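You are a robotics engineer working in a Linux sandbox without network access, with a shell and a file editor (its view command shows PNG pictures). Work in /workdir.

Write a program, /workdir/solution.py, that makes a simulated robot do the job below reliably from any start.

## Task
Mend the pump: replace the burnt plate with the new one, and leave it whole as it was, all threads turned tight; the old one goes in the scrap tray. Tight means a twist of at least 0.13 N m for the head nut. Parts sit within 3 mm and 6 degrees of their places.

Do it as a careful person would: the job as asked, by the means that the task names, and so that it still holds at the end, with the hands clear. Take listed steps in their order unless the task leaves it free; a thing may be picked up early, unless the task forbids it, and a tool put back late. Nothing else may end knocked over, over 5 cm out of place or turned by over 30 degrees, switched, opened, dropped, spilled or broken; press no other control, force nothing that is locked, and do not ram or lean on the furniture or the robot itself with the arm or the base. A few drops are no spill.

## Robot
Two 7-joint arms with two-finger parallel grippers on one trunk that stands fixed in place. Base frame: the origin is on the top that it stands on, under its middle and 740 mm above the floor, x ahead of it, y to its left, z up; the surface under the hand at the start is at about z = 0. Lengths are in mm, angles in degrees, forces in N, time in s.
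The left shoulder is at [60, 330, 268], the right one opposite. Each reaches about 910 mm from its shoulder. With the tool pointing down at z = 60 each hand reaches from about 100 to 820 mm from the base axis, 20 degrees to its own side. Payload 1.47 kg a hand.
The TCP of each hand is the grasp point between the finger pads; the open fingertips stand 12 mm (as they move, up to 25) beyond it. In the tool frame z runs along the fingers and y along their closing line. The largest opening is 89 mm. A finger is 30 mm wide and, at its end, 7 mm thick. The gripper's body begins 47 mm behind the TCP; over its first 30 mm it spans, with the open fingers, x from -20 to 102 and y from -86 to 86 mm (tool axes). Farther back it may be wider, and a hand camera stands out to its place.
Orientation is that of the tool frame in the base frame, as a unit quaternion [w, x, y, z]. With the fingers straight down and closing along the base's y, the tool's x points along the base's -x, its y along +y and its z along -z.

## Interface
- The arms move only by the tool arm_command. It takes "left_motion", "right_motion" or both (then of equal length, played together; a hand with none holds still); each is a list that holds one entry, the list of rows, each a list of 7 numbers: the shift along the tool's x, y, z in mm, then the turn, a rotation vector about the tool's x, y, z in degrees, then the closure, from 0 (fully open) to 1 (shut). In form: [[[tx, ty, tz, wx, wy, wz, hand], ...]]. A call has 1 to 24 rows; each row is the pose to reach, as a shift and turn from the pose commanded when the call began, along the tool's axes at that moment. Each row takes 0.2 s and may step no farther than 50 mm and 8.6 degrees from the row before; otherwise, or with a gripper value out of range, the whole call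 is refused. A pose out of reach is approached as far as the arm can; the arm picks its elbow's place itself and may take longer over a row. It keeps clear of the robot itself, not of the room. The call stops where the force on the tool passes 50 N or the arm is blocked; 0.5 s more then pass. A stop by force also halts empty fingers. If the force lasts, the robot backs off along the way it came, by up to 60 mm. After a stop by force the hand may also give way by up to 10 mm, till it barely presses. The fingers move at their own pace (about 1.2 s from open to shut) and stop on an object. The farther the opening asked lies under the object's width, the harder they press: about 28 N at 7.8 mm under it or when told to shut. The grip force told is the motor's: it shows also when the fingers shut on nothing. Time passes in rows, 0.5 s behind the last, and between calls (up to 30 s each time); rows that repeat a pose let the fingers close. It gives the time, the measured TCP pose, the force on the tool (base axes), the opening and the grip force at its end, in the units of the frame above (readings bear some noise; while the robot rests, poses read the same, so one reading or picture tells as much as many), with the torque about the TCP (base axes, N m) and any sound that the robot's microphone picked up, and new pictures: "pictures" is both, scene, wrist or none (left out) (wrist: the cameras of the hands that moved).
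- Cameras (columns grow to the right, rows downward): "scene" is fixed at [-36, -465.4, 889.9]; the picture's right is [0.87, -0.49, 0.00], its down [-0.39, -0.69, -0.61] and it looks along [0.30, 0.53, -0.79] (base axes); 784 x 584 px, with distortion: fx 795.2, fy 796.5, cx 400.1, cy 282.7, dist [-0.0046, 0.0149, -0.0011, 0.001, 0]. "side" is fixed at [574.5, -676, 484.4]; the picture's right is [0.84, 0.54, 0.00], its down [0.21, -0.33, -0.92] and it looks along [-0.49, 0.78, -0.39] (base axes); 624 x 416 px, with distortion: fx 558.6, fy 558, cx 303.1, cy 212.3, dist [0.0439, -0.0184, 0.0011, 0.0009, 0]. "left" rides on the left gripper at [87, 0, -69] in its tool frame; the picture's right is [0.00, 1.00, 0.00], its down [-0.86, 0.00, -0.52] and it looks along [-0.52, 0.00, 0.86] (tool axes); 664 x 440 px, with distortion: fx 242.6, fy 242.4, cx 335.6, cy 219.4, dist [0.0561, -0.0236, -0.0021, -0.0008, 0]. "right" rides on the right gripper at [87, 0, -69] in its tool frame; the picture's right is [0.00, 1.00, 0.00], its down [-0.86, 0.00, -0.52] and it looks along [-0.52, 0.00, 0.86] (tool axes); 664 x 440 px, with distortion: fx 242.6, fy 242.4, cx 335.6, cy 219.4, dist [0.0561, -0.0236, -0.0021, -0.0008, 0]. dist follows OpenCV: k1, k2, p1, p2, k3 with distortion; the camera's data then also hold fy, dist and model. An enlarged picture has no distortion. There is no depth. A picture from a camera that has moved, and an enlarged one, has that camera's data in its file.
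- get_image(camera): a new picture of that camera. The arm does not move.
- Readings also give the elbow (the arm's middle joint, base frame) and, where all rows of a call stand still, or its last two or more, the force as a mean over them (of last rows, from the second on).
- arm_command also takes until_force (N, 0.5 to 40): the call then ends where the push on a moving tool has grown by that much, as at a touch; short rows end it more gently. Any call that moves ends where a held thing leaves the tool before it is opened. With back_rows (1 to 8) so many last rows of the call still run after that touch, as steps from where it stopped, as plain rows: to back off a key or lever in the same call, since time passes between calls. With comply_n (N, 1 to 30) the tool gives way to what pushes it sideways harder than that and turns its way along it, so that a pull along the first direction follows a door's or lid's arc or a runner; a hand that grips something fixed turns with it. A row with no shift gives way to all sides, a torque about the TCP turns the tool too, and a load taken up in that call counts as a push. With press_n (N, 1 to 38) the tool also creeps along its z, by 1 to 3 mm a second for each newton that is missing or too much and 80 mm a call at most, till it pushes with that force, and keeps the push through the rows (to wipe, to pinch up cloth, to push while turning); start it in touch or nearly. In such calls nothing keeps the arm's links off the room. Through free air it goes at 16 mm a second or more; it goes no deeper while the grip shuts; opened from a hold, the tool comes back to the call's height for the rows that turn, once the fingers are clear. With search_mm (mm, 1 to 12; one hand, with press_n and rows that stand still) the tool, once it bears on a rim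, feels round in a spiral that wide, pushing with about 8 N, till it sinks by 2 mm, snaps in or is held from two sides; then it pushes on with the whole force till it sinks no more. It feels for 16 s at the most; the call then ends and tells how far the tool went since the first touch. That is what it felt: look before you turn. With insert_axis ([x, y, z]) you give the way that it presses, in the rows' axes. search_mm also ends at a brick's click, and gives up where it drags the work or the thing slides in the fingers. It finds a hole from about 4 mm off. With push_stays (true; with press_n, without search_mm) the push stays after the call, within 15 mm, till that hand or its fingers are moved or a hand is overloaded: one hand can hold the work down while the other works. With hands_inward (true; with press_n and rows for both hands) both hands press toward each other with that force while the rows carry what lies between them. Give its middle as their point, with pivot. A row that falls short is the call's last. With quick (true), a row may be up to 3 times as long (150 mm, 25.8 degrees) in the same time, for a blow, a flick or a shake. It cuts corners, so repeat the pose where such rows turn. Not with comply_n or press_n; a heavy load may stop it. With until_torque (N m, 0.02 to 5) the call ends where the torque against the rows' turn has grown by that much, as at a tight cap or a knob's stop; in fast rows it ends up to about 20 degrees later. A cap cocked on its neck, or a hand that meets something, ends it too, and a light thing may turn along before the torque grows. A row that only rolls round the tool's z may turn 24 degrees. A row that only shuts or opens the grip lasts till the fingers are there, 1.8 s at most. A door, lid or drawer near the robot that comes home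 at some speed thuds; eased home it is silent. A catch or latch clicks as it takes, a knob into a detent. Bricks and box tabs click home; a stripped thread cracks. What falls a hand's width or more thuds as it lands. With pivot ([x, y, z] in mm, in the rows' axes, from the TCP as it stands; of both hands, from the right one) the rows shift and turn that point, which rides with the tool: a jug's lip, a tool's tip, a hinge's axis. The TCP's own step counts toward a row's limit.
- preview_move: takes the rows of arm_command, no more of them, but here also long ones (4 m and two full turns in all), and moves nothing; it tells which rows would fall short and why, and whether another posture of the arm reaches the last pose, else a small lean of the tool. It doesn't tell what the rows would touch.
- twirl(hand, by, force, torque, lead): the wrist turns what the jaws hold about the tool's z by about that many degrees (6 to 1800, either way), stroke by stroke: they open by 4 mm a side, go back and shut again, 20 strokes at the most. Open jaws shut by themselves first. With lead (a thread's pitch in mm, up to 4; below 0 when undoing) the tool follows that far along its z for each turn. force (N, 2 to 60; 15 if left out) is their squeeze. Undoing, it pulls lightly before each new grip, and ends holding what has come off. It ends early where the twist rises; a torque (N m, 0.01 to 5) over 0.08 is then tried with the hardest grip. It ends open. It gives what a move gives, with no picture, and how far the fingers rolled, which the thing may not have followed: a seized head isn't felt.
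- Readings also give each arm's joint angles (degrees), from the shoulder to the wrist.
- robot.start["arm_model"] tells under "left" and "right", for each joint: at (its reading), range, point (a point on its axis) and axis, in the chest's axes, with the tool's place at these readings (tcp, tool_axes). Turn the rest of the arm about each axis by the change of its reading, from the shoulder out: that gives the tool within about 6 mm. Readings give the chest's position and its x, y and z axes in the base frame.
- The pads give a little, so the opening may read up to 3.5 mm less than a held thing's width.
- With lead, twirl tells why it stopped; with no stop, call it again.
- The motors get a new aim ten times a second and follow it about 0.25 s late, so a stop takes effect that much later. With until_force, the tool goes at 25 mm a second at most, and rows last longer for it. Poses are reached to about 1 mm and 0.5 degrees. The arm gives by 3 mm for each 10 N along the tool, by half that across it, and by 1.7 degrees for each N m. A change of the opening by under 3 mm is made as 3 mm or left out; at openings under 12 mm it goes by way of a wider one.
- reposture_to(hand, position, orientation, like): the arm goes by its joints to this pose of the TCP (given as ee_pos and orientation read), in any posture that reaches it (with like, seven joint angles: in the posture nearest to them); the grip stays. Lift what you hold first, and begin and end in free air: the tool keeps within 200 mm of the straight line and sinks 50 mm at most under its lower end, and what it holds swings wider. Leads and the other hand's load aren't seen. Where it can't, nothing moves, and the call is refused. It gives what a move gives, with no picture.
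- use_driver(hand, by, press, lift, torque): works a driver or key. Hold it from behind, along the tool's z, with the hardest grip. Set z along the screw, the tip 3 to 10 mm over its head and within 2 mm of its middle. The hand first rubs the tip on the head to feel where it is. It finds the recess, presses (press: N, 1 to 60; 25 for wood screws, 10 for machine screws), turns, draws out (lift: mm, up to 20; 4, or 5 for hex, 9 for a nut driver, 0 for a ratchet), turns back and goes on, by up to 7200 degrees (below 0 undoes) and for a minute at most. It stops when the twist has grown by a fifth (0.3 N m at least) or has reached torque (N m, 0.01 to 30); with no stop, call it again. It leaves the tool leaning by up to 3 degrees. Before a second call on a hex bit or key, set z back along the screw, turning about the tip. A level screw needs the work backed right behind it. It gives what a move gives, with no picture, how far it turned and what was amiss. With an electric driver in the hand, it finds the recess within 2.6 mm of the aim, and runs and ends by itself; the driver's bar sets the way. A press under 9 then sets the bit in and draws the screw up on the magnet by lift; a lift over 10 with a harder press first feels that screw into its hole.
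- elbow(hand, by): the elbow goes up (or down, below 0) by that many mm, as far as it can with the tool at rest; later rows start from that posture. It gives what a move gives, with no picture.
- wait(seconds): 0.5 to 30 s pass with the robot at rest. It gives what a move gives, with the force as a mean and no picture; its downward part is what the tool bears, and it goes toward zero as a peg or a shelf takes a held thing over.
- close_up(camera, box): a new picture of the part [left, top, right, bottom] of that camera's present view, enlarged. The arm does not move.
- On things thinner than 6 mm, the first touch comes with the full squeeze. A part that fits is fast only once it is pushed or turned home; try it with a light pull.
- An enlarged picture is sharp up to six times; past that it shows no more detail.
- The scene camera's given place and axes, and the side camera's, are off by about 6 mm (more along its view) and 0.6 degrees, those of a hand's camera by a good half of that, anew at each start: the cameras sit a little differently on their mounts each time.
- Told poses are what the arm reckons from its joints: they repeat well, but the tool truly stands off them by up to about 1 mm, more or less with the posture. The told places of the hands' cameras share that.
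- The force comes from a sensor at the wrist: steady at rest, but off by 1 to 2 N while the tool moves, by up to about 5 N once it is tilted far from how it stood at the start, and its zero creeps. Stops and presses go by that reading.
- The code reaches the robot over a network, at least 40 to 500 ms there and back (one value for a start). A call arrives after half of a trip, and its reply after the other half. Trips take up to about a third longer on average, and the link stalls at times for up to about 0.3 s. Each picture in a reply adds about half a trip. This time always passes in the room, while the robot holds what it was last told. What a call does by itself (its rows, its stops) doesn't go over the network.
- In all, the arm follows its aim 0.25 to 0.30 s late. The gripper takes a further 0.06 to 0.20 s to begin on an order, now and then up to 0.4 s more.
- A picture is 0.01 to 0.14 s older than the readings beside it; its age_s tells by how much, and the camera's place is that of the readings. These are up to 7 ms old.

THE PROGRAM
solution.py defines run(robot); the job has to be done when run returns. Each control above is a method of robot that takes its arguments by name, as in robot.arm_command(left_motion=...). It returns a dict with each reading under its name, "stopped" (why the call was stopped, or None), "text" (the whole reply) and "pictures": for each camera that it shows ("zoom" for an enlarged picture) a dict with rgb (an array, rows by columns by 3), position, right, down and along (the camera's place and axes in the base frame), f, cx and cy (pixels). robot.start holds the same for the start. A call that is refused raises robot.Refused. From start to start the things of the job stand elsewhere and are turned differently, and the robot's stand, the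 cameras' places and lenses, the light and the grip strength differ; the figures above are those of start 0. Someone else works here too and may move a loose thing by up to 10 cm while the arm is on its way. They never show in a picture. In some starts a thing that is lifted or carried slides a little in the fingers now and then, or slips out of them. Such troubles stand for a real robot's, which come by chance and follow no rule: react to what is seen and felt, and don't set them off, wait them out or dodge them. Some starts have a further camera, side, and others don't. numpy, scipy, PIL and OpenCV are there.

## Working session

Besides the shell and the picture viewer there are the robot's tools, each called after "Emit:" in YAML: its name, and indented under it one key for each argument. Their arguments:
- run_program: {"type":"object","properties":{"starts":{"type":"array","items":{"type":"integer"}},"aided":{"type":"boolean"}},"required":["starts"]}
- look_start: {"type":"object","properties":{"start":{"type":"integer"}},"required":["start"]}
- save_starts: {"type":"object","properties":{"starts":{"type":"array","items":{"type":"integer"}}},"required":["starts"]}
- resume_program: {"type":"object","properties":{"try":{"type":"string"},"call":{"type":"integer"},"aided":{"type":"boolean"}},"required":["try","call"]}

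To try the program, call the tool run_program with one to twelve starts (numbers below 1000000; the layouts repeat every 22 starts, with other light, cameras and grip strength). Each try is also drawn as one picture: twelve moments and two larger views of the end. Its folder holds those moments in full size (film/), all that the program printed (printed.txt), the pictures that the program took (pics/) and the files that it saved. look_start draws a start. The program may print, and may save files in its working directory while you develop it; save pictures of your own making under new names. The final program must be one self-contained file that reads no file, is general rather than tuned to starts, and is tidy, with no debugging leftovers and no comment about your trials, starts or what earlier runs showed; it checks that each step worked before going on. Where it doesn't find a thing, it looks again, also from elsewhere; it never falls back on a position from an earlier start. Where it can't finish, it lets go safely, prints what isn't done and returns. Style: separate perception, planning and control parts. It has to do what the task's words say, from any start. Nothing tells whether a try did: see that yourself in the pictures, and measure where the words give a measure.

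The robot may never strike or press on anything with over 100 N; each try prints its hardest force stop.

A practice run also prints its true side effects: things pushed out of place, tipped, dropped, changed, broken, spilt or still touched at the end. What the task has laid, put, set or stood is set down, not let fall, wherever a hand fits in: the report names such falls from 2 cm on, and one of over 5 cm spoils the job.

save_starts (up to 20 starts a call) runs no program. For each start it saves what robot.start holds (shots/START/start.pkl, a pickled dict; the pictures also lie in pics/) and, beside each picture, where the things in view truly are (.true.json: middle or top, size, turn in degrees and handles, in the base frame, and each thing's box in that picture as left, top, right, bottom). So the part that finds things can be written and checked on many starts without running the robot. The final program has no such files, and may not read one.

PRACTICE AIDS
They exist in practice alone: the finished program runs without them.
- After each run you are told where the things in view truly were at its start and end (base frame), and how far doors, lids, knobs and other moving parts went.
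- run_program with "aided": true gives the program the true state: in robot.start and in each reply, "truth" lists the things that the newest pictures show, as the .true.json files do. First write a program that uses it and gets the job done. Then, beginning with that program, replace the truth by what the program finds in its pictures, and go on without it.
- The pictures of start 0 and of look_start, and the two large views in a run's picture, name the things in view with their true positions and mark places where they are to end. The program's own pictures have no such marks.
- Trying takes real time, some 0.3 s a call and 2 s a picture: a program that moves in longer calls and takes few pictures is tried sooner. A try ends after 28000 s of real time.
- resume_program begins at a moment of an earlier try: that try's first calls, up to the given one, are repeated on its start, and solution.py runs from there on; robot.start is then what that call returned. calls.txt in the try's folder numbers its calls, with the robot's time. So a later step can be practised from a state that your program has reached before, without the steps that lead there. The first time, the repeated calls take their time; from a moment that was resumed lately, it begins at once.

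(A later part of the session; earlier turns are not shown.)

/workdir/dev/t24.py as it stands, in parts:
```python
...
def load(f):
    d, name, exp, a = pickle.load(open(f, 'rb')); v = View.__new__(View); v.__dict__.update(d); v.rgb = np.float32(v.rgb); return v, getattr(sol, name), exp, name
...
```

View /workdir/runs/037_start143/film.png

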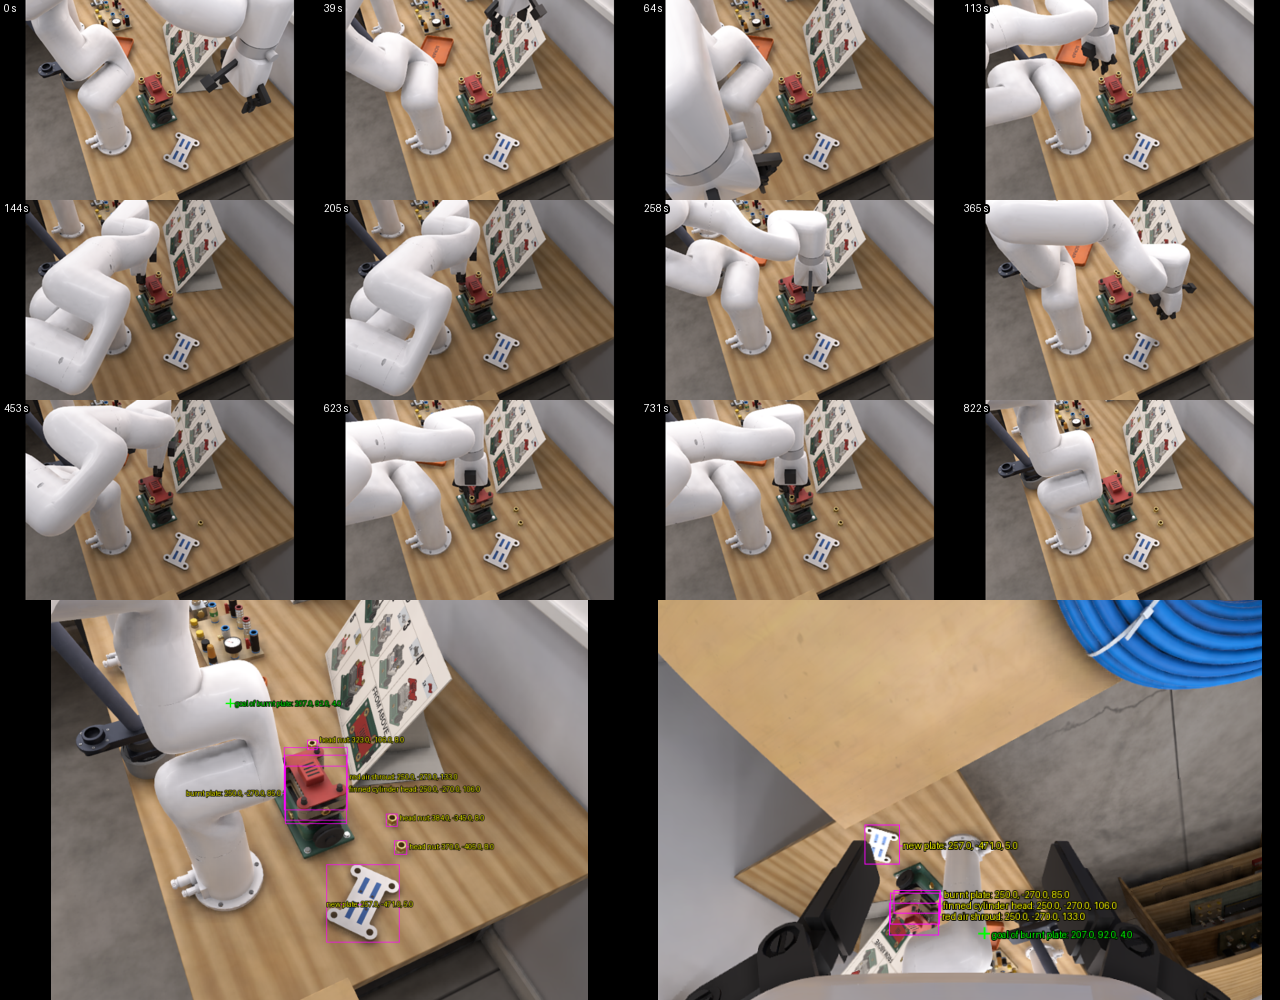

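```bash
cd /workdir && cat src/3_planning.py
```

```text
# ======================================================================================================
# Planning
# ======================================================================================================

GAP_LEVEL = 10.0      # the spacing of the heights at which gaps are tabulated
RELAY_COST = 9.0      # of setting a part down on the way and gripping it anew
DRAG_COST = 4.0
OTHER_HAND_COST = 3.0
TIGHT_PLACE_COST = 25.0
FAILURE_COST = 6.0    # of a pose at which a try has gone wrong
MOST_TWIST = 150.0
TIPPING_PITCH = 30.0  # a tumbled nut is taken up with this pitch to one side and let go with it to the other
REST_ANGLE = 120.0
USUAL_POSTURE = (45.0, -25.0, 0.0, 120.0, 0.0, 85.0, 0.0)     # an arm's joint angles at its swing pose
FARTHEST_X = 540.0    # the hands go no farther ahead, for the bench ends at a wall with a sill
FEELING_STEPS = [(0.0, 0.0)] + [(radius * math.cos(angle), radius * math.sin(angle))
                                for radius, angle in product((1.1, 2.2), np.radians(range(0, 360, 60)))]


def tool_pose(position, heading, pitch=0.0):
    """The pose of a tool that points down, with its camera toward the heading."""
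    return frame(position, heading, pitch) @ POINTING_DOWN


def other_side(side):
    return 'left' if side == 'right' else 'right'


def azimuth(side, position):
    return math.degrees(math.atan2(position[1] - BASES[side][1], position[0] - BASES[side][0]))


def twist_of(side, tool):
    """How far a tool is turned from facing away from its arm's base."""
    return wrap(yaw_of(tool) - azimuth(side, tool[:3, 3]))


def pitch_of(tool):
    return -math.degrees(math.asin(tool[2, 0]))


def twisted(side, position, twist):
    return tool_pose(position, azimuth(side, position) + twist)


def around_base(side, angle, radius):
    """The point at an angle from straight ahead, counted to the arm's own side."""
    return BASES[side] + transform(frame(yaw=OUTWARD[side] * angle), (radius, 0.0, 0.0))[:2]


def rest_pose(side):
    """Where an idle hand waits: high up and out to its own side."""
    return twisted(side, (*around_base(side, REST_ANGLE, 380.0), 420.0), 0.0)


def swing_pose(side):
    """Where an arm has room to change its posture: high up, and facing along the top."""
    return twisted(side, (*around_base(side, -45.0, 300.0), 360.0), 0.0)


def within_reach(side, position, nearest, farthest):
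    """The point nearest to a position, ahead of the robot or beside it, within a ring round an arm's base."""
    position = np.clip(position[:2], (-200.0, -660.0), (FARTHEST_X - 140.0, 660.0))
    angle = np.clip(OUTWARD[side] * azimuth(side, position), -60.0, REST_ANGLE)
    return around_base(side, angle, np.clip(math.dist(position, BASES[side]), nearest, farthest))


def easy_pose(side, tool):
    """A pose not far from a tool's at which the arm is neither folded nor stretched."""
    return twisted(side, (*within_reach(side, tool[:3, 3], 300.0, 300.0), max(tool[2, 3], 260.0)), 0.0)


def lookouts(side, pose, loaded, number):
    """Places on the top round a pose, each with the tool's pose for a look at it; a load is kept out of the view.

    The search's number decides from which side the first look is taken.
    """
    for shift in sorted(product((0, -160, 170), (0, 200, -200, 420, -420)), key=np.linalg.norm):
        place = np.r_[pose[:2, 3] + shift, 0.0]
        for twist in (0.0,) if any(shift) else np.roll((0.0, 90.0, -90.0), number):
            lookout = twisted(side, (*within_reach(side, place, 260.0, 520.0), 330.0), twist)
            yield place, lookout @ frame((-90.0 * loaded, 0.0, 0.0))


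def reach_cost(side, tool):
    """Grows as an arm has to stretch or to fold for a pose, or comes near the other arm's shoulder."""
    wrist = tool[:3, 3] - WRIST_LENGTH * tool[:3, 2]
    span = math.hypot(math.dist(wrist[:2], BASES[side]) - WRIST_OFFSET, wrist[2] - SHOULDER_HEIGHT)
    if not 115.0 < span < 625.0:
        return math.inf
    room = math.dist(wrist[:2], around_base(other_side(side), 0.0, 38.0))
    return max(0.0, span - 560.0) / 15 + max(0.0, 150.0 - span) / 10 + (max(0.0, 165.0 - room) / 10) ** 2


def grip_at(shape, spot, heading, pitch):
    """The tool's pose in a part's frame, with the middle of the fingertips over a spot."""
    height = shape.tip_height + FINGER_HALF_WIDTH * abs(math.sin(math.radians(pitch)))
    return tool_pose((*spot, height), heading, pitch) @ frame((0.0, 0.0, -fingertip_reach(shape.width)))


def grip_on(shape, yaw=0.0, pitch=0.0, offset=0.0):
    """A grip across a part's middle. A pitched finger meets it with its lower corner."""
    return frame(yaw=yaw) @ grip_at(shape, (offset - 0.3 * pitch, 0.0), 0.0, pitch)


def tipping_grip(shape):
    """The grip on a tumbled nut with which it is tipped over."""
    return grip_on(shape, pitch=-TIPPING_PITCH)


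def nut_grip_cost(shape, grip):
    """Grows as the pads cover less of a nut, or meet it askew or across its corners."""
    x, _, z = transform(np.linalg.inv(grip), (0.0, 0.0, 12.0))
    cover = min(FINGER_HALF_WIDTH - abs(x), fingertip_reach(shape.width) - z)
    skew = abs(wrap(yaw_of(grip), 90.0 if shape is LYING_NUT else 60.0))
    return max(0.0, 5.0 - cover) + skew / 10 if cover > 0.5 else math.inf


@lru_cache
def grips(shape):
    """The ways to grip a part for lifting, each with its cost, the cheapest first."""
    pitches = (0, 6, -6, 12, -12, 20, -20, 30, -30)
    offsets = [share * shape.play for share in (-1.0, -0.5, 0.0, 0.5, 1.0)]
    options = [(grip_on(shape, yaw, pitch, offset), abs(pitch) / 4 + abs(offset) / 5)
               for yaw, pitch, offset in product(np.arange(0.0, 360.0, shape.period), pitches, offsets)]
    if shape in NUT_SHAPES:
        options = [(grip, cost + nut_grip_cost(shape, grip)) for grip, cost in options]
    if shape in TUMBLED_NUTS:
        options.append((tipping_grip(shape), 2.0))
    return sorted((option for option in options if math.isfinite(option[1])), key=lambda option: option[1])


def for_pressing(shape):
    """A shape as it is for fingertips that are set on top of it, to either side of a bore."""
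    return replace(shape, width=6.0, tip_height=shape.blocks[0][2])


def presses(shape):
    """The ways to set the fingertips, with their lowest edge, on a nut or a lug: the cost, the bore and the grip."""
    bores = np.zeros((1, 2)) if shape in NUT_SHAPES else STUDS
    return [(abs(pitch) / 20, bore,
             frame((*bore, 0.0), heading) @ grip_at(for_pressing(shape), (-14.0 * np.sign(pitch), 0.0), 0.0, pitch))
            for bore, heading, pitch in product(bores, range(0, 360, 20), (0, 12, 20, 30, -12, -20))]


def ways(side, start, end):
    """Tracks between two points as functions of the share gone: bowed forward, or round the arm's base."""
    def bowed(bow):
        return lambda share: start + share * (end - start) + [bow * math.sin(math.pi * share), 0.0, 0.0]

    def circling(bow):
        first, last = (np.array([OUTWARD[side] * azimuth(side, point), math.dist(point[:2], BASES[side]), point[2]])
                       for point in (start, end))

        def track(share):
            angle, radius, height = first + share * (last - first)
            return np.r_[around_base(side, angle, radius + bow * math.sin(math.pi * share)), height]
        return track

    return [bowed(bow) for bow in (0.0, 40.0, 80.0, 130.0)] + [circling(bow) for bow in (0.0, -100.0, 60.0)]


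def cheapest(options):
    """Of (cost, choice) pairs the one that costs least; (inf, None) if none is possible."""
    return min([(math.inf, None), *options], key=lambda option: option[0])


class Space:
    """The room that one hand has between the clutter, the things and the robot itself.

    The hand may come close to the hosts, since its grips are made for working on them, and to all that is no
    higher than the floor on which it works.
    """

    def __init__(self, side, clutter, things, hosts=(), floor=0.0, failures=()):
        self.side, self.failures = side, failures
        self.things = [thing for thing in things if thing not in hosts]
        self.fixtures = np.where(MAP_POINTS[..., 0] > FARTHEST_X, 600.0, clutter)
        for centre, radius, top in MAST + [(base, 58.0, 600.0) for base in BASES.values()]:
            self.fixtures[map_disc(centre, radius)] = top
        obstacles = np.maximum(self.fixtures, thing_heights(self.things, 2.0))
        obstacles[obstacles < floor + 1.0] = 0.0
        self.cover = cv2.dilate(np.maximum(clutter, thing_heights(things, 2.0)), round_kernel(3))
        self.gaps = np.stack([cv2.distanceTransform(np.uint8(obstacles <= level), cv2.DIST_L2, 5) * MAP_CELL
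                              for level in np.arange(0.0, 400.0, GAP_LEVEL)])

    def gap(self, points):
        """How far the points, along their last axis but one, stay aside of whatever is as high as they."""
        levels = np.clip((points[..., 2] - 4) // GAP_LEVEL, 0, len(self.gaps) - 1).astype(int)
        return self.gaps[(levels, *map_cells(points))].min(-1)

    def lift_needed(self, points):
        """How far the points have to rise to pass over all that is under them."""
        return max(0.0, float(np.max(self.cover[map_cells(points)] + 20.0 - points[:, 2])))

    def just_clears(self, points):
        """Whether points that are too near something for the map to tell do in fact keep off it."""
        return (np.all(points[:, 2] > self.fixtures[map_cells(points)])
                and np.all(points[:, 2] > thing_heights(self.things, 1.5, points) + 1.0))

    def strain(self, tool, body):
        """The cost of a pose for the arm's reach and for the closeness of the body's points to anything."""
        points = transform(tool, body)
        gap = self.gap(points)
        if gap > MAP_CELL:
            return reach_cost(self.side, tool) + (max(0.0, 30.0 - gap) / 10) ** 2
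        return reach_cost(self.side, tool) + TIGHT_PLACE_COST if self.just_clears(points) else math.inf

    def mishaps(self, tool):
        """The cost of the tries that have gone wrong near this pose; those with the same attitude weigh most."""
        return sum(FAILURE_COST * (1.0 if np.abs(tool - failed)[:3, :3].max() < 0.15 else 0.3)
                   for failed in self.failures if distance(tool, failed) < 40.0)

    def hover(self, shape, pose, grip):
        """The pose over a grip from which the part is seen whole and to which it is lifted clear."""
        points = np.vstack([transform(pose, shape.underside), transform(pose @ grip, gripper_points(shape.opening))])
        return raised(pose @ grip, max(55.0, 1.45 * shape.radius, self.lift_needed(points)))

    def cost(self, shape, pose, grip):
        """Of taking up or setting down a part at a pose with a grip."""
        tool = pose @ grip
        twist = abs(twist_of(self.side, tool))
        if twist > MOST_TWIST or math.isinf(reach_cost(self.side, tool)):
            return math.inf
        cost = (twist / 100) ** 2 + self.strain(tool, gripper_points(shape.opening)) + self.mishaps(tool)
        return cost if math.isinf(cost) else cost + reach_cost(self.side, self.hover(shape, pose, grip)) / 2

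    def route(self, start, twist, goal, body):
        """Poses that lead the body over all things and round the robot to goal."""
        turn = twist_of(self.side, goal) - twist
        options = []
        for track in ways(self.side, start[:3, 3], goal[:3, 3]):
            outline = np.array([track(share) for share in np.linspace(0.0, 1.0, 21)])
            if np.abs(np.diff([azimuth(self.side, point) for point in outline])).max() > 90.0:
                continue
            length = np.linalg.norm(np.diff(outline[:, :2], axis=0), axis=1).sum()
            poses = [tool_pose(track(share), azimuth(self.side, track(share)) + twist + share * turn,
                               pitch_of(start) + share * (pitch_of(goal) - pitch_of(start)))
                     for share in np.linspace(0.0, 1.0, math.ceil(max(length / 20, abs(turn) / 7, 1)) + 1)]
            needed = np.array([pose[2, 3] + self.lift_needed(transform(pose, body)) for pose in poses])
            needed[1:-1] = np.max([needed[:-2], needed[1:-1], needed[2:]], 0)
            heights = np.minimum(np.maximum.accumulate(needed), np.maximum.accumulate(needed[::-1])[::-1])
            poses = [raised(pose, height - pose[2, 3]) for pose, height in zip(poses, heights)]
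            strain = sum(min(self.strain(pose, body), 40.0) for pose in poses)
            options.append((length / 60 + heights.max() / 100 + strain / 4, poses))
        return cheapest(options)[1] + [goal]


@dataclass
class Site:
    """Where a part is or may go."""
    poses: list                   # each with its cost
    hosts: list = ()
    sides: tuple = ('left', 'right')
    admits: Callable = lambda grip: True
    floor: float = 0.0


class Planner:
    """Keeps what is known of the work place, and chooses hands, grips and places."""

    def __init__(self):
        self.clutter = np.full(MAP_POINTS.shape[:2], TALLEST_CLUTTER, np.float32)
        self.things = []
        self.pump = None
        self.main_side = None
        self.failures = {side: [] for side in BASES}      # the tool poses at which a try went wrong

    def others(self, thing):
        return [other for other in self.things if other is not thing]

    def space(self, side, without=None, hosts=(), floor=0.0):
        return Space(side, self.clutter, self.others(without), hosts, floor, self.failures[side])

    def level_under(self, thing, pose):
        """The height at which a thing would rest at a place."""
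        return float(np.median(thing_heights(self.others(thing), 0.0, transform(pose, thing.shape.underside))))

    def resting_places(self, nut, view, pixel):
        """Where a nut that is seen at a pixel may rest: on the top, or on a thing that the line of sight meets."""
        heights, places = thing_heights(self.others(nut), -4.0), []
        for level in np.unique(heights):
            point = view.point_at(pixel, level + 8.0)
            if level in (0.0, heights[map_cells(point)]) and self.clutter[map_cells(point)] == 0:
                places.append(frame((*point[:2], level), azimuth(self.main_side, point)))
        return places

    def choose_main_side(self):
        """Gives the work on the pump to the arm that is the more at ease over all four nuts."""
        def worst(side):
            space = Space(side, np.zeros_like(self.clutter), [])
            return max(min(space.cost(NUT, self.pump.pose @ frame((*stud, NUT_SEAT)), grip_on(NUT, yaw))
                           for yaw in range(0, 360, 30)) for stud in STUDS)
        self.main_side = min(BASES, key=worst)

    def nut_grip(self, nut):
        """The grip for turning a nut on its stud. Near its own base the arm has room only if the hand leans out."""
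        return grip_on(NUT, pitch=12.0 * (math.dist(nut.seat[:2, 3], BASES[self.main_side]) < 190.0))

    def on_nut(self, nut, twist):
        """The tool's pose for gripping a nut on its stud with a twist."""
        position = nut.pose[:3, 3] if nut.fitted else nut.seat[:3, 3]
        return frame(position, azimuth(self.main_side, position) + twist) @ self.nut_grip(nut)

    def pump_site(self, part, poses):
        pitch, play = (pitch_of(self.nut_grip(part)), 3.0) if part.shape is NUT else (0.0, 13.0)
        return Site([(pose, 0.0) for pose in poses], [thing for thing in self.things if thing.fitted],
                    (self.main_side,), lambda grip: abs(pitch_of(grip) - pitch) < play)

    def site_of(self, part):
        if part.fitted:
            return self.pump_site(part, [part.pose])
        return Site([(part.pose, 0.0)], floor=part.shape.lowest(part.pose))

    def seat_site(self, part):
        """A nut goes on in any turn and a plate either way round; the rest goes back as it was."""
        yaws = range(0, 360, 30) if part.shape is NUT else (0, 180) if part.shape is NEW_PLATE else (0,)
        return self.pump_site(part, [part.seat @ frame(yaw=yaw) for yaw in yaws])

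    def tray_site(self, part, tray):
        poses = []
        for x, y, yaw, flip in product((0, 12, -12), (0, 10, -10), (0, 12, -12, 90), (0, 180)):
            pose = frame((x, y, TRAY_FLOOR), yaw + flip)
            margin = np.min(TRAY_INSIDE - np.abs(transform(pose, part.shape.underside)[:, :2]))
            if margin > 5.0:
                poses.append((tray.pose @ pose, max(0.0, 18.0 - margin) / 5))
        return Site(poses, [tray])

    def tipping_site(self, nut):
        """Free spots on which a tumbled nut is let down so tilted that it falls on to a full quarter turn."""
        grip, spots = tipping_grip(nut.shape), lattice((200, 400), (-640, 640), (0, 0), 40.0)
        tipped = grip_on(nut.shape, pitch=TIPPING_PITCH) @ np.linalg.inv(grip)
        gaps = self.space(self.main_side, nut).gap(spots[:, None])
        costs = np.linalg.norm(spots - self.pump.pose[:3, 3], axis=1) / 150 + np.maximum(90.0 - gaps, 0.0) / 10
        return Site([(frame(spots[index], yaw) @ tipped, costs[index] - costs.min())
                     for index, yaw in product(np.argsort(costs)[:12], range(0, 360, 30))],
                    admits=lambda other: np.allclose(other, grip))

    def rater(self, side, part, site):
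        """A function that gives, for a grip, the lowest cost at a site and the part's pose for it."""
        space = self.space(side, part, site.hosts, site.floor)
        return lambda grip: cheapest((extra + space.cost(part.shape, pose, grip), pose) for pose, extra
                                     in (site.poses if side in site.sides and site.admits(grip) else ()))

    def grasp(self, part, goal):
        """The cost of taking a part up for a goal, and the side and grip. No goal means to set it aside."""
        best = cheapest([])
        source = self.site_of(part)
        relay = goal and RELAY_COST + self.fresh_cost(part, goal)
        for side in source.sides:
            at_source, at_goal = self.rater(side, part, source), goal and self.rater(side, part, goal)
            for grip, cost in grips(part.shape):
                if cost >= best[0]:
                    break
                cost += at_source(grip)[0] + OTHER_HAND_COST * (side != self.main_side)
                if goal and cost < best[0]:
                    cost += min(at_goal(grip)[0], relay)
                best = cheapest([best, (cost, (side, grip))])
        return best

    def onward_grips(self, part, goal):
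        """The best grips that bring a part to a goal, as cost, side and grip."""
        options = []
        for side in goal.sides:
            rate = self.rater(side, part, goal)
            options += [(cost + rate(grip)[0] + OTHER_HAND_COST * (side != self.main_side), side, grip)
                        for grip, cost in grips(part.shape)]
        return sorted((option for option in options if math.isfinite(option[0])), key=lambda option: option[0])[:12]

    def fresh_cost(self, part, goal):
        return min((option[0] for option in self.onward_grips(part, goal)), default=math.inf)

    def placing(self, side, part, grip, goal):
        """The pose at the goal to which a held part is best brought without a new grip, or None."""
        cost, pose = self.rater(side, part, goal)(grip)
        return pose if cost < RELAY_COST + self.fresh_cost(part, goal) else None

    def onward_rater(self, part, goal):
        """A function that gives the cost of taking a part on to a goal from a pose on the top."""
        spaces = {side: self.space(side, part) for side in BASES}
        onward = self.onward_grips(part, goal) if goal else []
        if onward:
            onward += [(onward[0][0] + RELAY_COST, self.main_side, grip) for grip, _ in grips(part.shape)[:4]]
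        return lambda pose: min((cost + spaces[side].cost(part.shape, pose, grip) for cost, side, grip in onward),
                                default=0.0)

    def crossing_costs(self, part, spots):
        """For each spot, what it costs that a large part would be carried over another between there and the pump."""
        costs = np.zeros(len(spots))
        here = spots[:, :2] - self.pump.pose[:2, 3]
        for thing in self.things:
            if thing is not part and not thing.fitted and not {thing.shape, part.shape} <= set(NUT_SHAPES):
                there = thing.pose[:2, 3] - self.pump.pose[:2, 3]
                farther = np.maximum(np.linalg.norm(here, axis=1), np.linalg.norm(there))
                aside = np.abs(here @ [there[1], -there[0]]) / farther
                costs += (here @ there > 0) * np.maximum(110.0 - aside, 0.0) / 40
        return costs

    def parking(self, side, part, grip, goal):
        """A free spot for a held part: near the pump, not far to go, ahead of the robot, handy for the next step."""
        space, onward = self.space(side, part), self.onward_rater(part, goal)
        spots = lattice((-300, 300), (-420, 420), (0, 0), 15.0) + self.pump.pose[:3, 3]
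        costs = np.abs(np.linalg.norm(spots - self.pump.pose[:3, 3], axis=1) - 180.0) / 70
        costs += np.linalg.norm(spots[:, :2] - part.pose[:2, 3], axis=1) / 120
        costs += np.maximum(160 - spots[:, 0], 0) / 30 + self.crossing_costs(part, spots)
        options = []
        for yaw in range(0, 360, 30):
            gaps = space.gap(spots[:, None] + transform(frame(yaw=yaw), part.shape.underside))
            totals = costs + (np.maximum(35 - gaps, 0) / 8) ** 2
            options += [(cost, spot, yaw) for cost, spot in zip(totals[gaps > 15], spots[gaps > 15])]
        best = cheapest([])
        for cost, spot, yaw in sorted(options, key=lambda option: option[0]):
            if cost >= best[0]:
                break
            pose = frame(spot, yaw)
            cost += space.cost(part.shape, pose, grip)
            if cost < best[0]:
                best = cheapest([best, (cost + onward(pose), pose)])
        return best[1]

    def drag_paths(self, part, goal, space):
        """Slightly curved ways along which a part may slide over the top, each with its cost; the cheapest first."""
        onward, start, options = self.onward_rater(part, goal), laid_flat(part.pose), []
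        for length, direction in product((50, 80, 110, 140, 180, 220), range(0, 360, 15)):
            shares, turn = np.linspace(0.0, 1.0, length // 10 + 1), frame(yaw=direction)
            cost = length / 80 + onward(frame(transform(turn, (length, 0.0, 0.0))) @ start)
            for bow in (0.0, 0.07, -0.07, 0.15, -0.15):
                shifts = transform(turn, length * np.c_[shares, bow * np.sin(np.pi * shares), 0 * shares])
                gaps = space.gap(shifts[:, None, None] + transform(start, part.shape.underside)[:, None])
                crowding = np.maximum(9.0 - gaps, 0.0).sum(1) / 10
                options.append((cost + 3 * abs(bow) + crowding.max() - crowding[0] + crowding[-1],
                                [frame(shift) @ start for shift in shifts]))
        return sorted(options, key=lambda option: option[0])

    def drag(self, part, goal):
        """The cost of dragging a part out of a tight place on the top, and the press on it and the part's path."""
        best = cheapest([])
        if part.shape.lowest(part.pose) > 1.0:
            return best
        space, shape = self.space(self.main_side, part), for_pressing(part.shape)
        options = sorted(((cost + space.cost(shape, part.pose, press) + transform(part.pose, (*bore, 0.0))[2] / 4,
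                           bore, press) for cost, bore, press in presses(part.shape)),
                         key=lambda option: option[0])[:30]
        for (path_cost, path), (press_cost, bore, press) in product(self.drag_paths(part, goal, space), options):
            way = np.linalg.solve(path[0], path[-1])[:2, 3]
            pushing = 1.0 - way @ bore / np.linalg.norm(way) / np.linalg.norm(STUDS[0])
            cost = DRAG_COST + path_cost + press_cost + pushing + TIGHT_PLACE_COST * leans(part.pose)
            if cost < best[0] and abs(twist_of(self.main_side, path[-1] @ press)) < MOST_TWIST:
                strain = max(space.strain(pose @ press, gripper_points(shape.opening)) for pose in path[1:])
                best = cheapest([best, (cost + strain / 2, (press, path))])
        return best

    def sweep(self, nut):
        """The range of twist through which the hand is to turn a nut on its stud."""
        space = self.space(self.main_side, nut, self.pump_site(nut, []).hosts)
        most = 60 if pitch_of(self.nut_grip(nut)) else 120
        tools = {twist: self.on_nut(nut, twist) for twist in range(-most, most + 1, 10)}
        costs = {twist: min(space.strain(tool, gripper_points(NUT.opening)), 1000.0) + space.mishaps(tool)
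                 for twist, tool in tools.items()}
        return cheapest((max(costs[twist] for twist in range(low, low + span + 1, 10))
                         + abs(low + span / 2) / 50 - span / 30, (low, low + span))
                        for span in (240, 180, 120, 60) for low in range(-most, most + 1 - span, 10))[1]
```

```bash
cd /workdir && P=runs/037_start143/pics; python3 tools/mont.py view/m143.png 3 480 $P/361_zoom.png $P/365_zoom.png $P/373_zoom.png $P/374_zoom.png $P/375_zoom.png; for n in 361 365 373 374 375; do python3 -c "
import json;d=json.load(open('$P/${n}_zoom.json'));print($n,{k:d[k] for k in d if k in('position','along','f')})"; done; ls runs/037_start143; grep -n "def match_nut" -A48 src/2_perception.py; grep -n "NUT_LIKENESS\s*=" src/*.py
```

```text
361 {'position': [259.7, -224.7, 271.2], 'along': [-0.2884, -0.6191, -0.7305], 'f': 1943.9}
365 {'position': [210.3, -32.3, 136.3], 'along': [-0.345, -0.5922, -0.7282], 'f': 1943.9}
373 {'position': [234.9, -29.3, 399.6], 'along': [-0.2608, -0.4483, -0.855], 'f': 421.1}
374 {'position': [234.9, -29.3, 399.7], 'along': [-0.2608, -0.4482, -0.855], 'f': 2494.2}
375 {'position': [234.9, -29.3, 399.6], 'along': [-0.2609, -0.4482, -0.855], 'f': 2642.2}
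calls.txt
film
film.png
pics
printed.txt
solution.py
334:def match_nut(view, expected):
335-    """Finds a nut that rests in any attitude near the expected pose. Returns the score, its shape and its pose."""
336-    middle = transform(expected, (0.0, 0.0, 9.0))
337-    scale, reach = view.pixel_size(middle) / 0.35, 35
338-
339-    def edges(rgb):
340-        small = cv2.resize(rgb, None, fx=scale, fy=scale, interpolation=cv2.INTER_AREA)
341-        return edge_directions(cv2.GaussianBlur(small, (0, 0), 0.8))
342-
343-    seen = cv2.copyMakeBorder(edges(view.rgb), reach, reach, reach, reach, cv2.BORDER_CONSTANT)
344-    brass, matches = np.float32(colour_mask(view.rgb, 'brass')), []
345-    for shape, yaw, attitude in NUT_ATTITUDES:
346-        pose = expected @ frame(yaw=yaw)
347-        sketch = edges(sketch_nut(view, pose @ attitude))
348-        _, overlap, _, peak = cv2.minMaxLoc(cv2.matchTemplate(seen, sketch, cv2.TM_CCORR))
349-        pixel = view.project(middle) + np.subtract(peak, reach) / scale
350-        pose = frame(view.point_at(pixel, middle[2]) - middle) @ pose
351-        wall = transform(pose @ attitude, [circle(7.2, 1.0), circle(7.2, 14.0)])
352-        share = np.mean(view.sample(brass, wall) * view.shows(wall))
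353-        matches.append((overlap / (np.sum(sketch ** 2) + 1.0) * np.clip((share - 0.55) / 0.3, 0.0, 1.0), shape, pose))
354-    return max(matches, key=lambda match: match[0])
355-
356-
357-def calibrate(views, sightings):
358-    """Corrects a camera's mounting so that its sightings of the pump, from several sides, agree.
359-
360-    Returns the pump's pose.
361-    """
362-    corners = np.c_[STUDS, np.full(len(STUDS), NUT_SEAT + NUT.height)]
363-    pixels = [view.project(transform(pose, corners)) for view, pose in zip(views, sightings)]
364-    sizes = [view.pixel_size(transform(pose, corners).mean(0)) for view, pose in zip(views, sightings)]
365-
366-    def errors(state):
367-        points = transform(frame((*state[:2], 0.0), state[2]), corners)
368-        misfit = [(view.project(points, state[3:]) - seen).ravel() * size / 0.3
369-                  for view, seen, size in zip(views, pixels, sizes)]
370-        return np.concatenate(misfit + [state[3:6] / 5.0, state[6:] / 0.5])
371-
372-    state = least_squares(errors, np.r_[sightings[0][:2, 3], yaw_of(sightings[0]), np.zeros(6)]).x
373-    views[0].mounting += state[3:]
374-    return frame((*state[:2], 0.0), state[2])
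375-
376-
377-def calibrate_depth(view, sighting, height):
378-    """Corrects a camera's mounting along its view, by a thing that rests at a known height."""
379-    view.mounting[2] += (height - sighting[2, 3]) / view.camera()[2, 2]
380-
381-
382-MAP_CELL = 5.0
src/2_perception.py:8:NUT_LIKENESS = 0.3    # the same for a nut's sketch
```

View /workdir/view/m143.png

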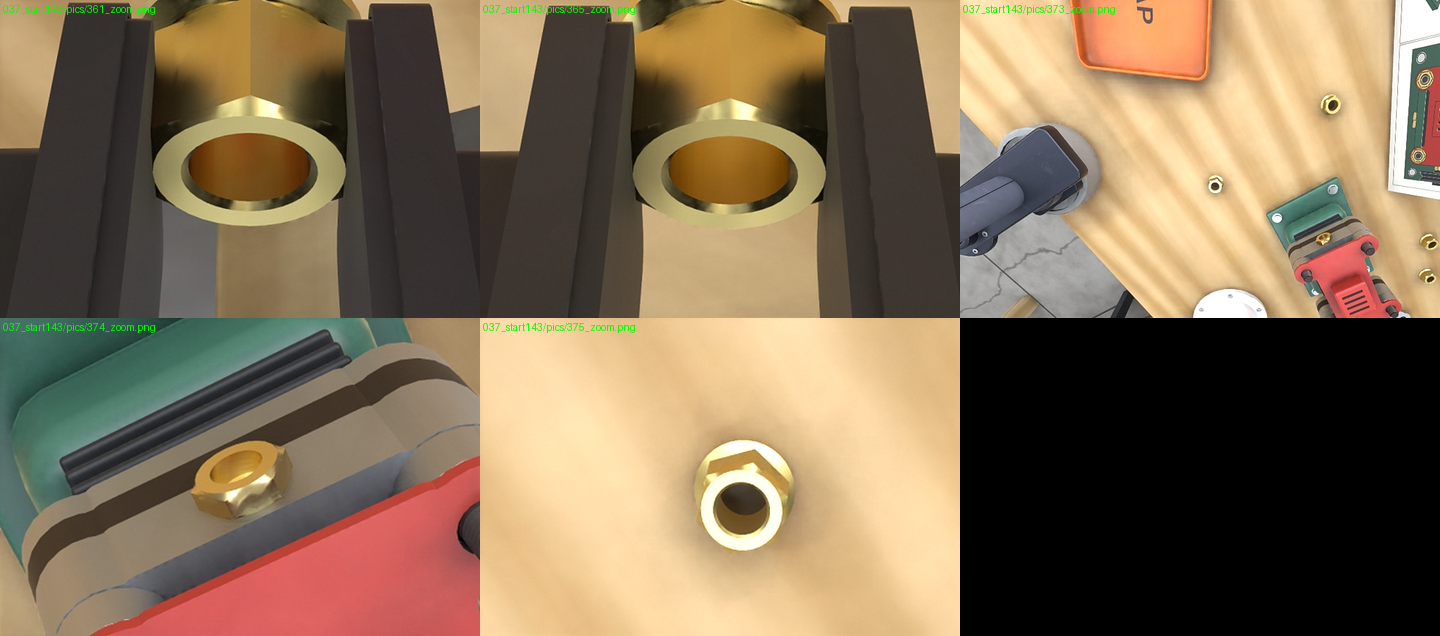

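```bash
cd /workdir && sed -n 1,130p src/2_perception.py; sed -n 275,333p src/2_perception.py
```

```text
# ======================================================================================================
# Perception
# ======================================================================================================

LIKENESS = 0.12       # the least score of a search that counts as a find
NUT_LIKENESS = 0.3    # the same for a nut's sketch
AGREEMENT = 0.5       # the share of a thing's edges that must be seen where its pose puts them


def colour_mask(rgb, colour):
    hue, saturation, value = cv2.split(cv2.cvtColor(np.float32(rgb) / 255, cv2.COLOR_RGB2HSV))
    hue = wrap(hue)
    if colour == 'red':
        return (hue > -25) & (hue < 14) & (saturation > 0.35)
    if colour == 'orange':
        return (hue > 5) & (hue < 29) & (saturation > 0.5)
    if colour == 'bore':
        return ((hue > 0) & (hue < 70) & (saturation > 0.5)) | (value < 0.2)
    if colour == 'brass':
        return (hue > 20) & (hue < 95) & (saturation > 0.17)
    if colour == 'blue':
        return (hue > -165) & (hue < -110) & (saturation > 0.2)
    if colour == 'grey':
        return (saturation < 0.3) & (value > 0.3)
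    return value < 0.42


class View:
    """A picture from a hand's camera, with the camera's pose and the state of that hand."""

    def __init__(self, picture, tool, opening, mounting, load=None):
        self.rgb = np.float32(picture['rgb'])
        self.tool, self.opening = tool, opening
        self.mounting = mounting      # the camera's offset from its told pose; shared by all its views
        self.focal = np.array([picture['f'], picture.get('fy', picture['f'])])
        self.centre = np.array([picture['cx'], picture['cy']])
        self.size = np.array(self.rgb.shape[1::-1])
        self.distortion = np.array(picture.get('dist', np.zeros(5)))
        self.told = frame(picture['position'])
        axes = np.column_stack([picture['right'], picture['down'], picture['along']])
        self.told[:3, :3] = Rotation.from_matrix(axes).as_matrix()
        self.covered = None if load is None else self.silhouette(load)

    def camera(self, change=0.0):
        return self.told @ step_pose(self.mounting + change)

    def project(self, points, change=0.0):
        """The pixels of points; those outside the lens's field get pixels far outside the picture."""
        local = transform(np.linalg.inv(self.camera(change)), points)
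        depth = np.maximum(local[..., 2], 1e-3)
        x, y = local[..., 0] / depth, local[..., 1] / depth
        field_limit = 1.15 * np.sum((np.maximum(self.centre, self.size - self.centre) / self.focal) ** 2)
        r2 = np.minimum(x * x + y * y, field_limit)
        k1, k2, p1, p2, k3 = self.distortion
        gain = 1 + r2 * (k1 + r2 * (k2 + r2 * k3))
        bent = np.stack([x * gain + 2 * p1 * x * y + p2 * (r2 + 2 * x * x),
                         y * gain + p1 * (r2 + 2 * y * y) + 2 * p2 * x * y], -1)
        return np.clip(bent * self.focal + self.centre, -1e4, 1e4)

    def point_at(self, pixel, height):
        """Where the line of sight through a pixel of an enlarged picture reaches a height."""
        camera = self.camera()
        sight = camera[:3, :3] @ np.r_[(pixel - self.centre) / self.focal, 1.0]
        return camera[:3, 3] + sight * (height - camera[2, 3]) / sight[2]

    def shows(self, points):
        """Which points lie inside the picture and are hidden neither by a finger nor by the load."""
        pixels = self.project(points)
        inside = np.all((pixels > 2) & (pixels < self.size - 3), -1)
        to_tool = np.linalg.inv(self.tool)
        eye = transform(to_tool, self.camera()[:3, 3])
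        ray = transform(to_tool, points) - eye
        edge = FINGER_HALF_WIDTH + 2
        past_jaw = (self.opening / 2 - 0.5 - eye[1] * np.sign(ray[..., 1])) / (np.abs(ray[..., 1]) + 1e-6)
        share = np.maximum(past_jaw, (eye[0] - edge) / np.maximum(-ray[..., 0], 1e-6))
        entry = eye + share[..., None] * ray
        hidden = (share < 1) & (entry[..., 0] > -edge) & (entry[..., 2] < fingertip_reach(self.opening) + 2)
        if self.covered is not None:
            column, row = np.clip(pixels, 0, self.size - 1).astype(int).T
            hidden |= self.covered[row, column].T > 0
        return inside & ~hidden

    def silhouette(self, points):
        """A mask of the pixels within the outline of points."""
        hull = cv2.convexHull(np.int32(np.rint(self.project(points))))
        return cv2.fillConvexPoly(np.zeros(self.rgb.shape[:2], np.uint8), hull, 1)

    def past(self, thing):
        """This view without the part of it that a thing hides."""
        view = copy(self)
        view.covered = self.silhouette(transform(thing.pose, thing.shape.outline))
        return view

    def box_round(self, points):
        """The part of the picture that holds the points, as left, top, right, bottom."""
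        pixels = self.project(points)
        first = np.clip(pixels.min(0), 0, self.size - 40)
        return [int(value) for value in (*first, *np.clip(pixels.max(0), first + 40, self.size))]

    def pixel_size(self, point):
        """About how many mm a pixel spans at a point."""
        return max(transform(np.linalg.inv(self.camera()), point)[2], 50.0) / self.focal[0]

    def sample(self, image, points):
        pixels = np.float32(self.project(points))
        return cv2.remap(image, pixels[..., 0], pixels[..., 1], cv2.INTER_LINEAR,
                         borderMode=cv2.BORDER_REPLICATE)

    def smoothed(self, point, blur):
        """The picture, blurred by so many mm at a point."""
        return cv2.GaussianBlur(self.rgb, (0, 0), max(0.5, blur / self.pixel_size(point)))


def contrast_scale(rgb):
    """Brightness on a scale where like steps mean like contrast, in dark parts as in light ones."""
    return np.log(rgb + 20.0)


def edge_directions(rgb):
    """Per pixel the direction of the edge there as a doubled angle; its length nears 1 at a clear edge."""
    gx, gy = (cv2.Sobel(contrast_scale(rgb), -1, *order, scale=1 / 8) for order in ((1, 0), (0, 1)))
    xx, yy, xy = (gx * gx).sum(2), (gy * gy).sum(2), (gx * gy).sum(2)
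    return np.dstack([xx - yy, 2 * xy]) / (xx + yy + 0.07 ** 2)[..., None]


def search(views, shape, around, reach, yaws, cell):
    """Slides a shape's edges and colours over the views, in the plane of the pose `around`.

            pose = pose if shape.lowest(pose) > 6.0 else at_level(pose, 0.0)
        return pose, agreement

    guesses = [at_level(upright(rough), level) for level in range(0, 41, 8)]
    guesses += [at_level(upright(rough) @ frame(yaw=way, pitch=angle) @ frame(yaw=-way), 0.0)
                for angle, way in product((10, 22), range(0, 360, 45))]
    found = sorted((search([view], shape, guess, (18, 18), turns(shape, 9, 3), 1.0) for guess in guesses),
                   key=lambda result: -result[1])
    pose, agreement = max((fitted(start) for start, _ in found[:4]), key=lambda result: result[1])
    return pose if agreement > AGREEMENT + 0.1 and (leans(pose) or pose[2, 3] > 6.0) else None


def find_held(view, shape, expected):
    """Finds a part that sits between the jaws about at the expected pose. Returns the pose, or None."""
    grip = frame((0.0, 0.0, shape.tip_height + 4))
    cell = 0.5 if shape is NUT else 0.8
    guesses = [expected @ grip @ frame((0, 0, lift), pitch=pitch) @ np.linalg.inv(grip)
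               for lift in np.arange(2.5, shape.tip_height - shape.height, -2.5)
               for pitch in ((0, -8, 8, -16, 16) if shape is NUT else (0, -4, 4, -8, 8))]
    found = sorted((search([view], shape, guess, (14, 3), [0.0], cell) for guess in guesses),
                   key=lambda result: -result[1])
    slack = (8, 1, 4, 0.5, 3, 0.01) if shape is NUT else (8, 2, 6, 1, 5, 1)
    pose, agreement = max((refine(view, shape, start, slack, expected) for start, _ in found[:3]),
                          key=lambda result: result[1])
    return pose if agreement > AGREEMENT else None


def tints(view):
    """Per pixel how much redder than green and how much greener than blue it is, and how bright."""
    red, green, blue = cv2.split(np.log(cv2.GaussianBlur(view.rgb, (0, 0), 1.0) + 5))
    return red - green, green - blue, green


def brass_specks(view, known):
    """The pixels of the nut-sized specks of brass, except those at the known points; the clearest first."""
    redness, yellowness, _ = tints(view)
    extra_red, extra_yellow = redness - np.median(redness), yellowness - np.median(yellowness)
    brass = np.clip(extra_yellow - 2 * extra_red, 0.0, 0.6) * (redness > -0.05) * (extra_yellow > 0)
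    size = 6.5 / view.pixel_size(view.point_at(view.size / 2, 0.0))
    specks = cv2.GaussianBlur(brass, (0, 0), size) - cv2.GaussianBlur(brass, (0, 0), 3 * size)
    peaks = np.argwhere((specks == cv2.dilate(specks, round_kernel(2.5 * size))) & (specks > 0.02))
    pixels = peaks[np.argsort(-specks[tuple(peaks.T)]), ::-1]
    return [pixel for pixel in pixels
            if all(math.dist(pixel, view.project(point)) * view.pixel_size(point) > 13.0 for point in known)]


def sketch_nut(view, pose):
    """A picture of a nut at a pose, with a shade of its own for each part of it."""
    eye_height = transform(np.linalg.inv(pose), view.camera()[:3, 3])[2]
    if eye_height < 0.0:
        layers = [NUT_HEXAGON, NUT_FLANGE, circle(10.5, 0.0), circle(5.75, 0.0)]
    else:
        layers = [NUT_FLANGE, NUT_HEXAGON] + [circle(8.22, 15.0), circle(5.75, 15.0)] * int(eye_height > 15.0)
    sketch = np.zeros_like(view.rgb)
    for rank, points in enumerate(layers):
        sketch[view.silhouette(transform(pose, points)) > 0] = 40.0 * 2 ** rank - 20.0
    return sketch
```

```bash
cd /workdir && ls -t dev | head -50; cat runs/037_start143/pics/375_zoom.json; cat dev/log.py | head -80
```

```text
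sol.py
e28.py
e_.py
e27.py
t35.py
t34.py
t33.py
t32.py
log.py
t31.py
t30.py
e26.py
t24.py
e25.py
e24.py
e23.py
t23.py
t22.py
t21.py
t20.py
p4.py
t19.py
t18.py
t17.py
t16.py
e22.py
t15.py
e21.py
e20.py
p3.py
t14.py
t9.py
tp.py
p2.py
t13.py
p1.py
t12.py
e11.py
e12.py
v.py
ed.py
t11.py
e10.py
t10.py
t8.py
lay.py
e9.py
t7.py
t6.py
t5.py
{"position": [234.9, -29.3, 399.6], "right": [0.8657, -0.5005, -0.0017], "down": [-0.4272, -0.7406, 0.5185], "along": [-0.2609, -0.4482, -0.855], "f": 2642.2, "cx": 506.4, "cy": 954.7, "age_s": 0.08}

# ---- dev logging
import copy as _copy, sys, time, pickle, traceback
np.set_printoptions(precision=2, suppress=True, linewidth=250)
_LOG = None; _N = [0]; _TRUTH = [None]
def L(*a):
    print(*a, file=_LOG, flush=True)
def tilt_of(pose): return math.degrees(math.acos(np.clip(pose[2, 2], -1.0, 1.0)))
def _pz(p): return None if p is None else np.r_[p[:3, 3], yaw_of(p), tilt_of(p)]
class _Proxy:
    def __init__(s, r):
        s._r = r; s.start = dict(r.start); s.Refused = r.Refused
        if not all(k in (r.start.get('pictures') or {}) for k in BASES):
            s.start['pictures'] = {k: r.get_image(camera=k)['pictures'][k] for k in BASES}
    def __getattr__(s, name):
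        f = getattr(s._r, name)
        def call(**k):
            _N[0] += 1
            try: r = f(**k)
            except s.Refused as e: L(_N[0], name, 'REFUSED', e, str(k)[:600]); raise
            if r.get('truth'): _TRUTH[0] = r['truth']
            side = k.get('hand') or k.get('camera') or ('left' if 'left_motion' in k else 'right')
            extra = [l[:200] for l in r['text'].split('\n') if not l.startswith(('t:', 'left_', 'right_', 'chest', 'truth', 'stops so far')) and 'joints allow' not in l]
            if name == 'preview_move': L(_N[0], 'preview', r['text'][:200].replace('\n', ' ')); return r
            if name in ('get_image', 'close_up'): return r
            g = lambda n: r[side + '_' + n]
            R = Rotation.from_quat(np.roll(g('orientation'), -1)).as_matrix()
            rows = k.get(side + '_motion', [[]])[0]
            if name == 'elbow': extra = []
            L(_N[0], name[:3], side[0], f't{r["t"]:.0f}', len(rows), np.round(rows[-1], 1) if rows else '', {a: b for a, b in k.items() if 'motion' not in a and a not in ('hand', 'by')} or '',
              'p', g('ee_pos'), f'hd {math.degrees(math.atan2(R[1,0],R[0,0])):.1f}', 'F', g('force'), 'T', g('torque'), 'w', g('width'), 'J', str([round(a) for a in g('joint angles')]).replace(' ',''), 'ez', round(g('elbow')[2]), extra or '')
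            return r
        return call
_refine0 = refine; _Q = []
def refine(*a, **k):
    r = _refine0(*a, **k); _Q.append(round(r[1], 2)); return r
def _name(shape): return 'LYING_NUT' if shape is LYING_NUT else 'UPTURNED_NUT' if shape is UPTURNED_NUT else next((n for n in ('NUT', 'SHROUD', 'HEAD', 'NEW_PLATE', 'BURNT_PLATE', 'TRAY', 'PUMP') if globals()[n].edges is shape.edges), '?')
_TN = dict(NUT='head nut', LYING_NUT='head nut', UPTURNED_NUT='head nut', SHROUD='red air shroud', HEAD='finned cylinder head', NEW_PLATE='new plate', BURNT_PLATE='burnt plate', TRAY='scrap', PUMP='red air shroud')
def _tr(shape, p):
    c = [t for t in (_TRUTH[0] or []) if t['name'] == _TN[_name(shape)]]
    if not c: return ''
    t = min(c, key=lambda t: np.linalg.norm(np.array(t.get('centre', t.get('top')))[:2] - p[:2, 3]))
    return f"TRUE {t.get('centre', t.get('top'))} {t.get('yaw')} {t.get('tilt')}"
def _wrapfind(f, tag):
    def g(view, shape, expected, *a):
        _Q.clear(); p = f(view, shape, expected, *a)
        L('  #', _N[0], tag, _name(shape), 'exp', _pz(expected), 'diff', None if p is None else step_between(expected, p), _Q, _tr(shape, expected))
        if p is None or max(_Q) < 0.65 or (tag == 'held' and np.abs(step_between(expected, p)).max() > 3):
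            v = _copy.copy(view); v.rgb = view.rgb.astype(np.uint8)
            pickle.dump((dict(v.__dict__), _name(shape), expected, a), open(f'v{_N[0]}_{tag}.pkl', 'wb')); cv2.imwrite(f'v{_N[0]}_{tag}.png', v.rgb[..., ::-1])
        return p
    return g
find_resting = _wrapfind(find_resting, 'rest'); find_held = _wrapfind(find_held, 'held')
_match0 = match_nut
def match_nut(view, expected):
    r = _match0(view, expected)
    L('  #', _N[0], 'match exp', _pz(expected), round(float(r[0]), 2), _name(r[1]), _pz(r[2]), _tr(NUT, r[2]))
    v = _copy.copy(view); v.rgb = view.rgb.astype(np.uint8); pickle.dump((dict(v.__dict__), expected), open(f'v{_N[0]}_match.pkl', 'wb')); cv2.imwrite(f'v{_N[0]}_match.png', v.rgb[..., ::-1])
    return r
_search0 = search
def search(views, shape, around, reach, *a):
    r = _search0(views, shape, around, reach, *a)
    if reach[0] > 100: L('  # search', _name(shape), _pz(r[0]), round(r[1], 2))
    return r
def _wrapm(cls, name, show=lambda r: ''):
    f = getattr(cls, name)
    def g(self, *a, **k):
        L('>>', name, *[getattr(x, 'name', x) for x in a if isinstance(x, (Thing, str))])
        try: r = f(self, *a, **k)
        except Setback as e: L('!! SETBACK in', name, e); raise
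        if show(r): L('<<', name, show(r))
        return r
    setattr(cls, name, g)
for _m in ('carry', 'drag', 'find_again', 'unscrew', 'screw_on', 'fit', 'set_down', 'put_in_tray', 'tip_over', 'seek_on_studs', 'tighten', 'inspect', 'measure_pump', 'leave'): _wrapm(Job, _m)
_wrapm(Planner, 'grasp', lambda r: f'{r[0]:.1f} {r[1] and (r[1][0], _pz(r[1][1]))}'); _wrapm(Planner, 'drag', lambda r: f'{r[0]:.1f}')
_run0 = run
def run(robot):
    global _LOG
    _LOG = open('log.txt', 'w'); t0 = time.time()
```

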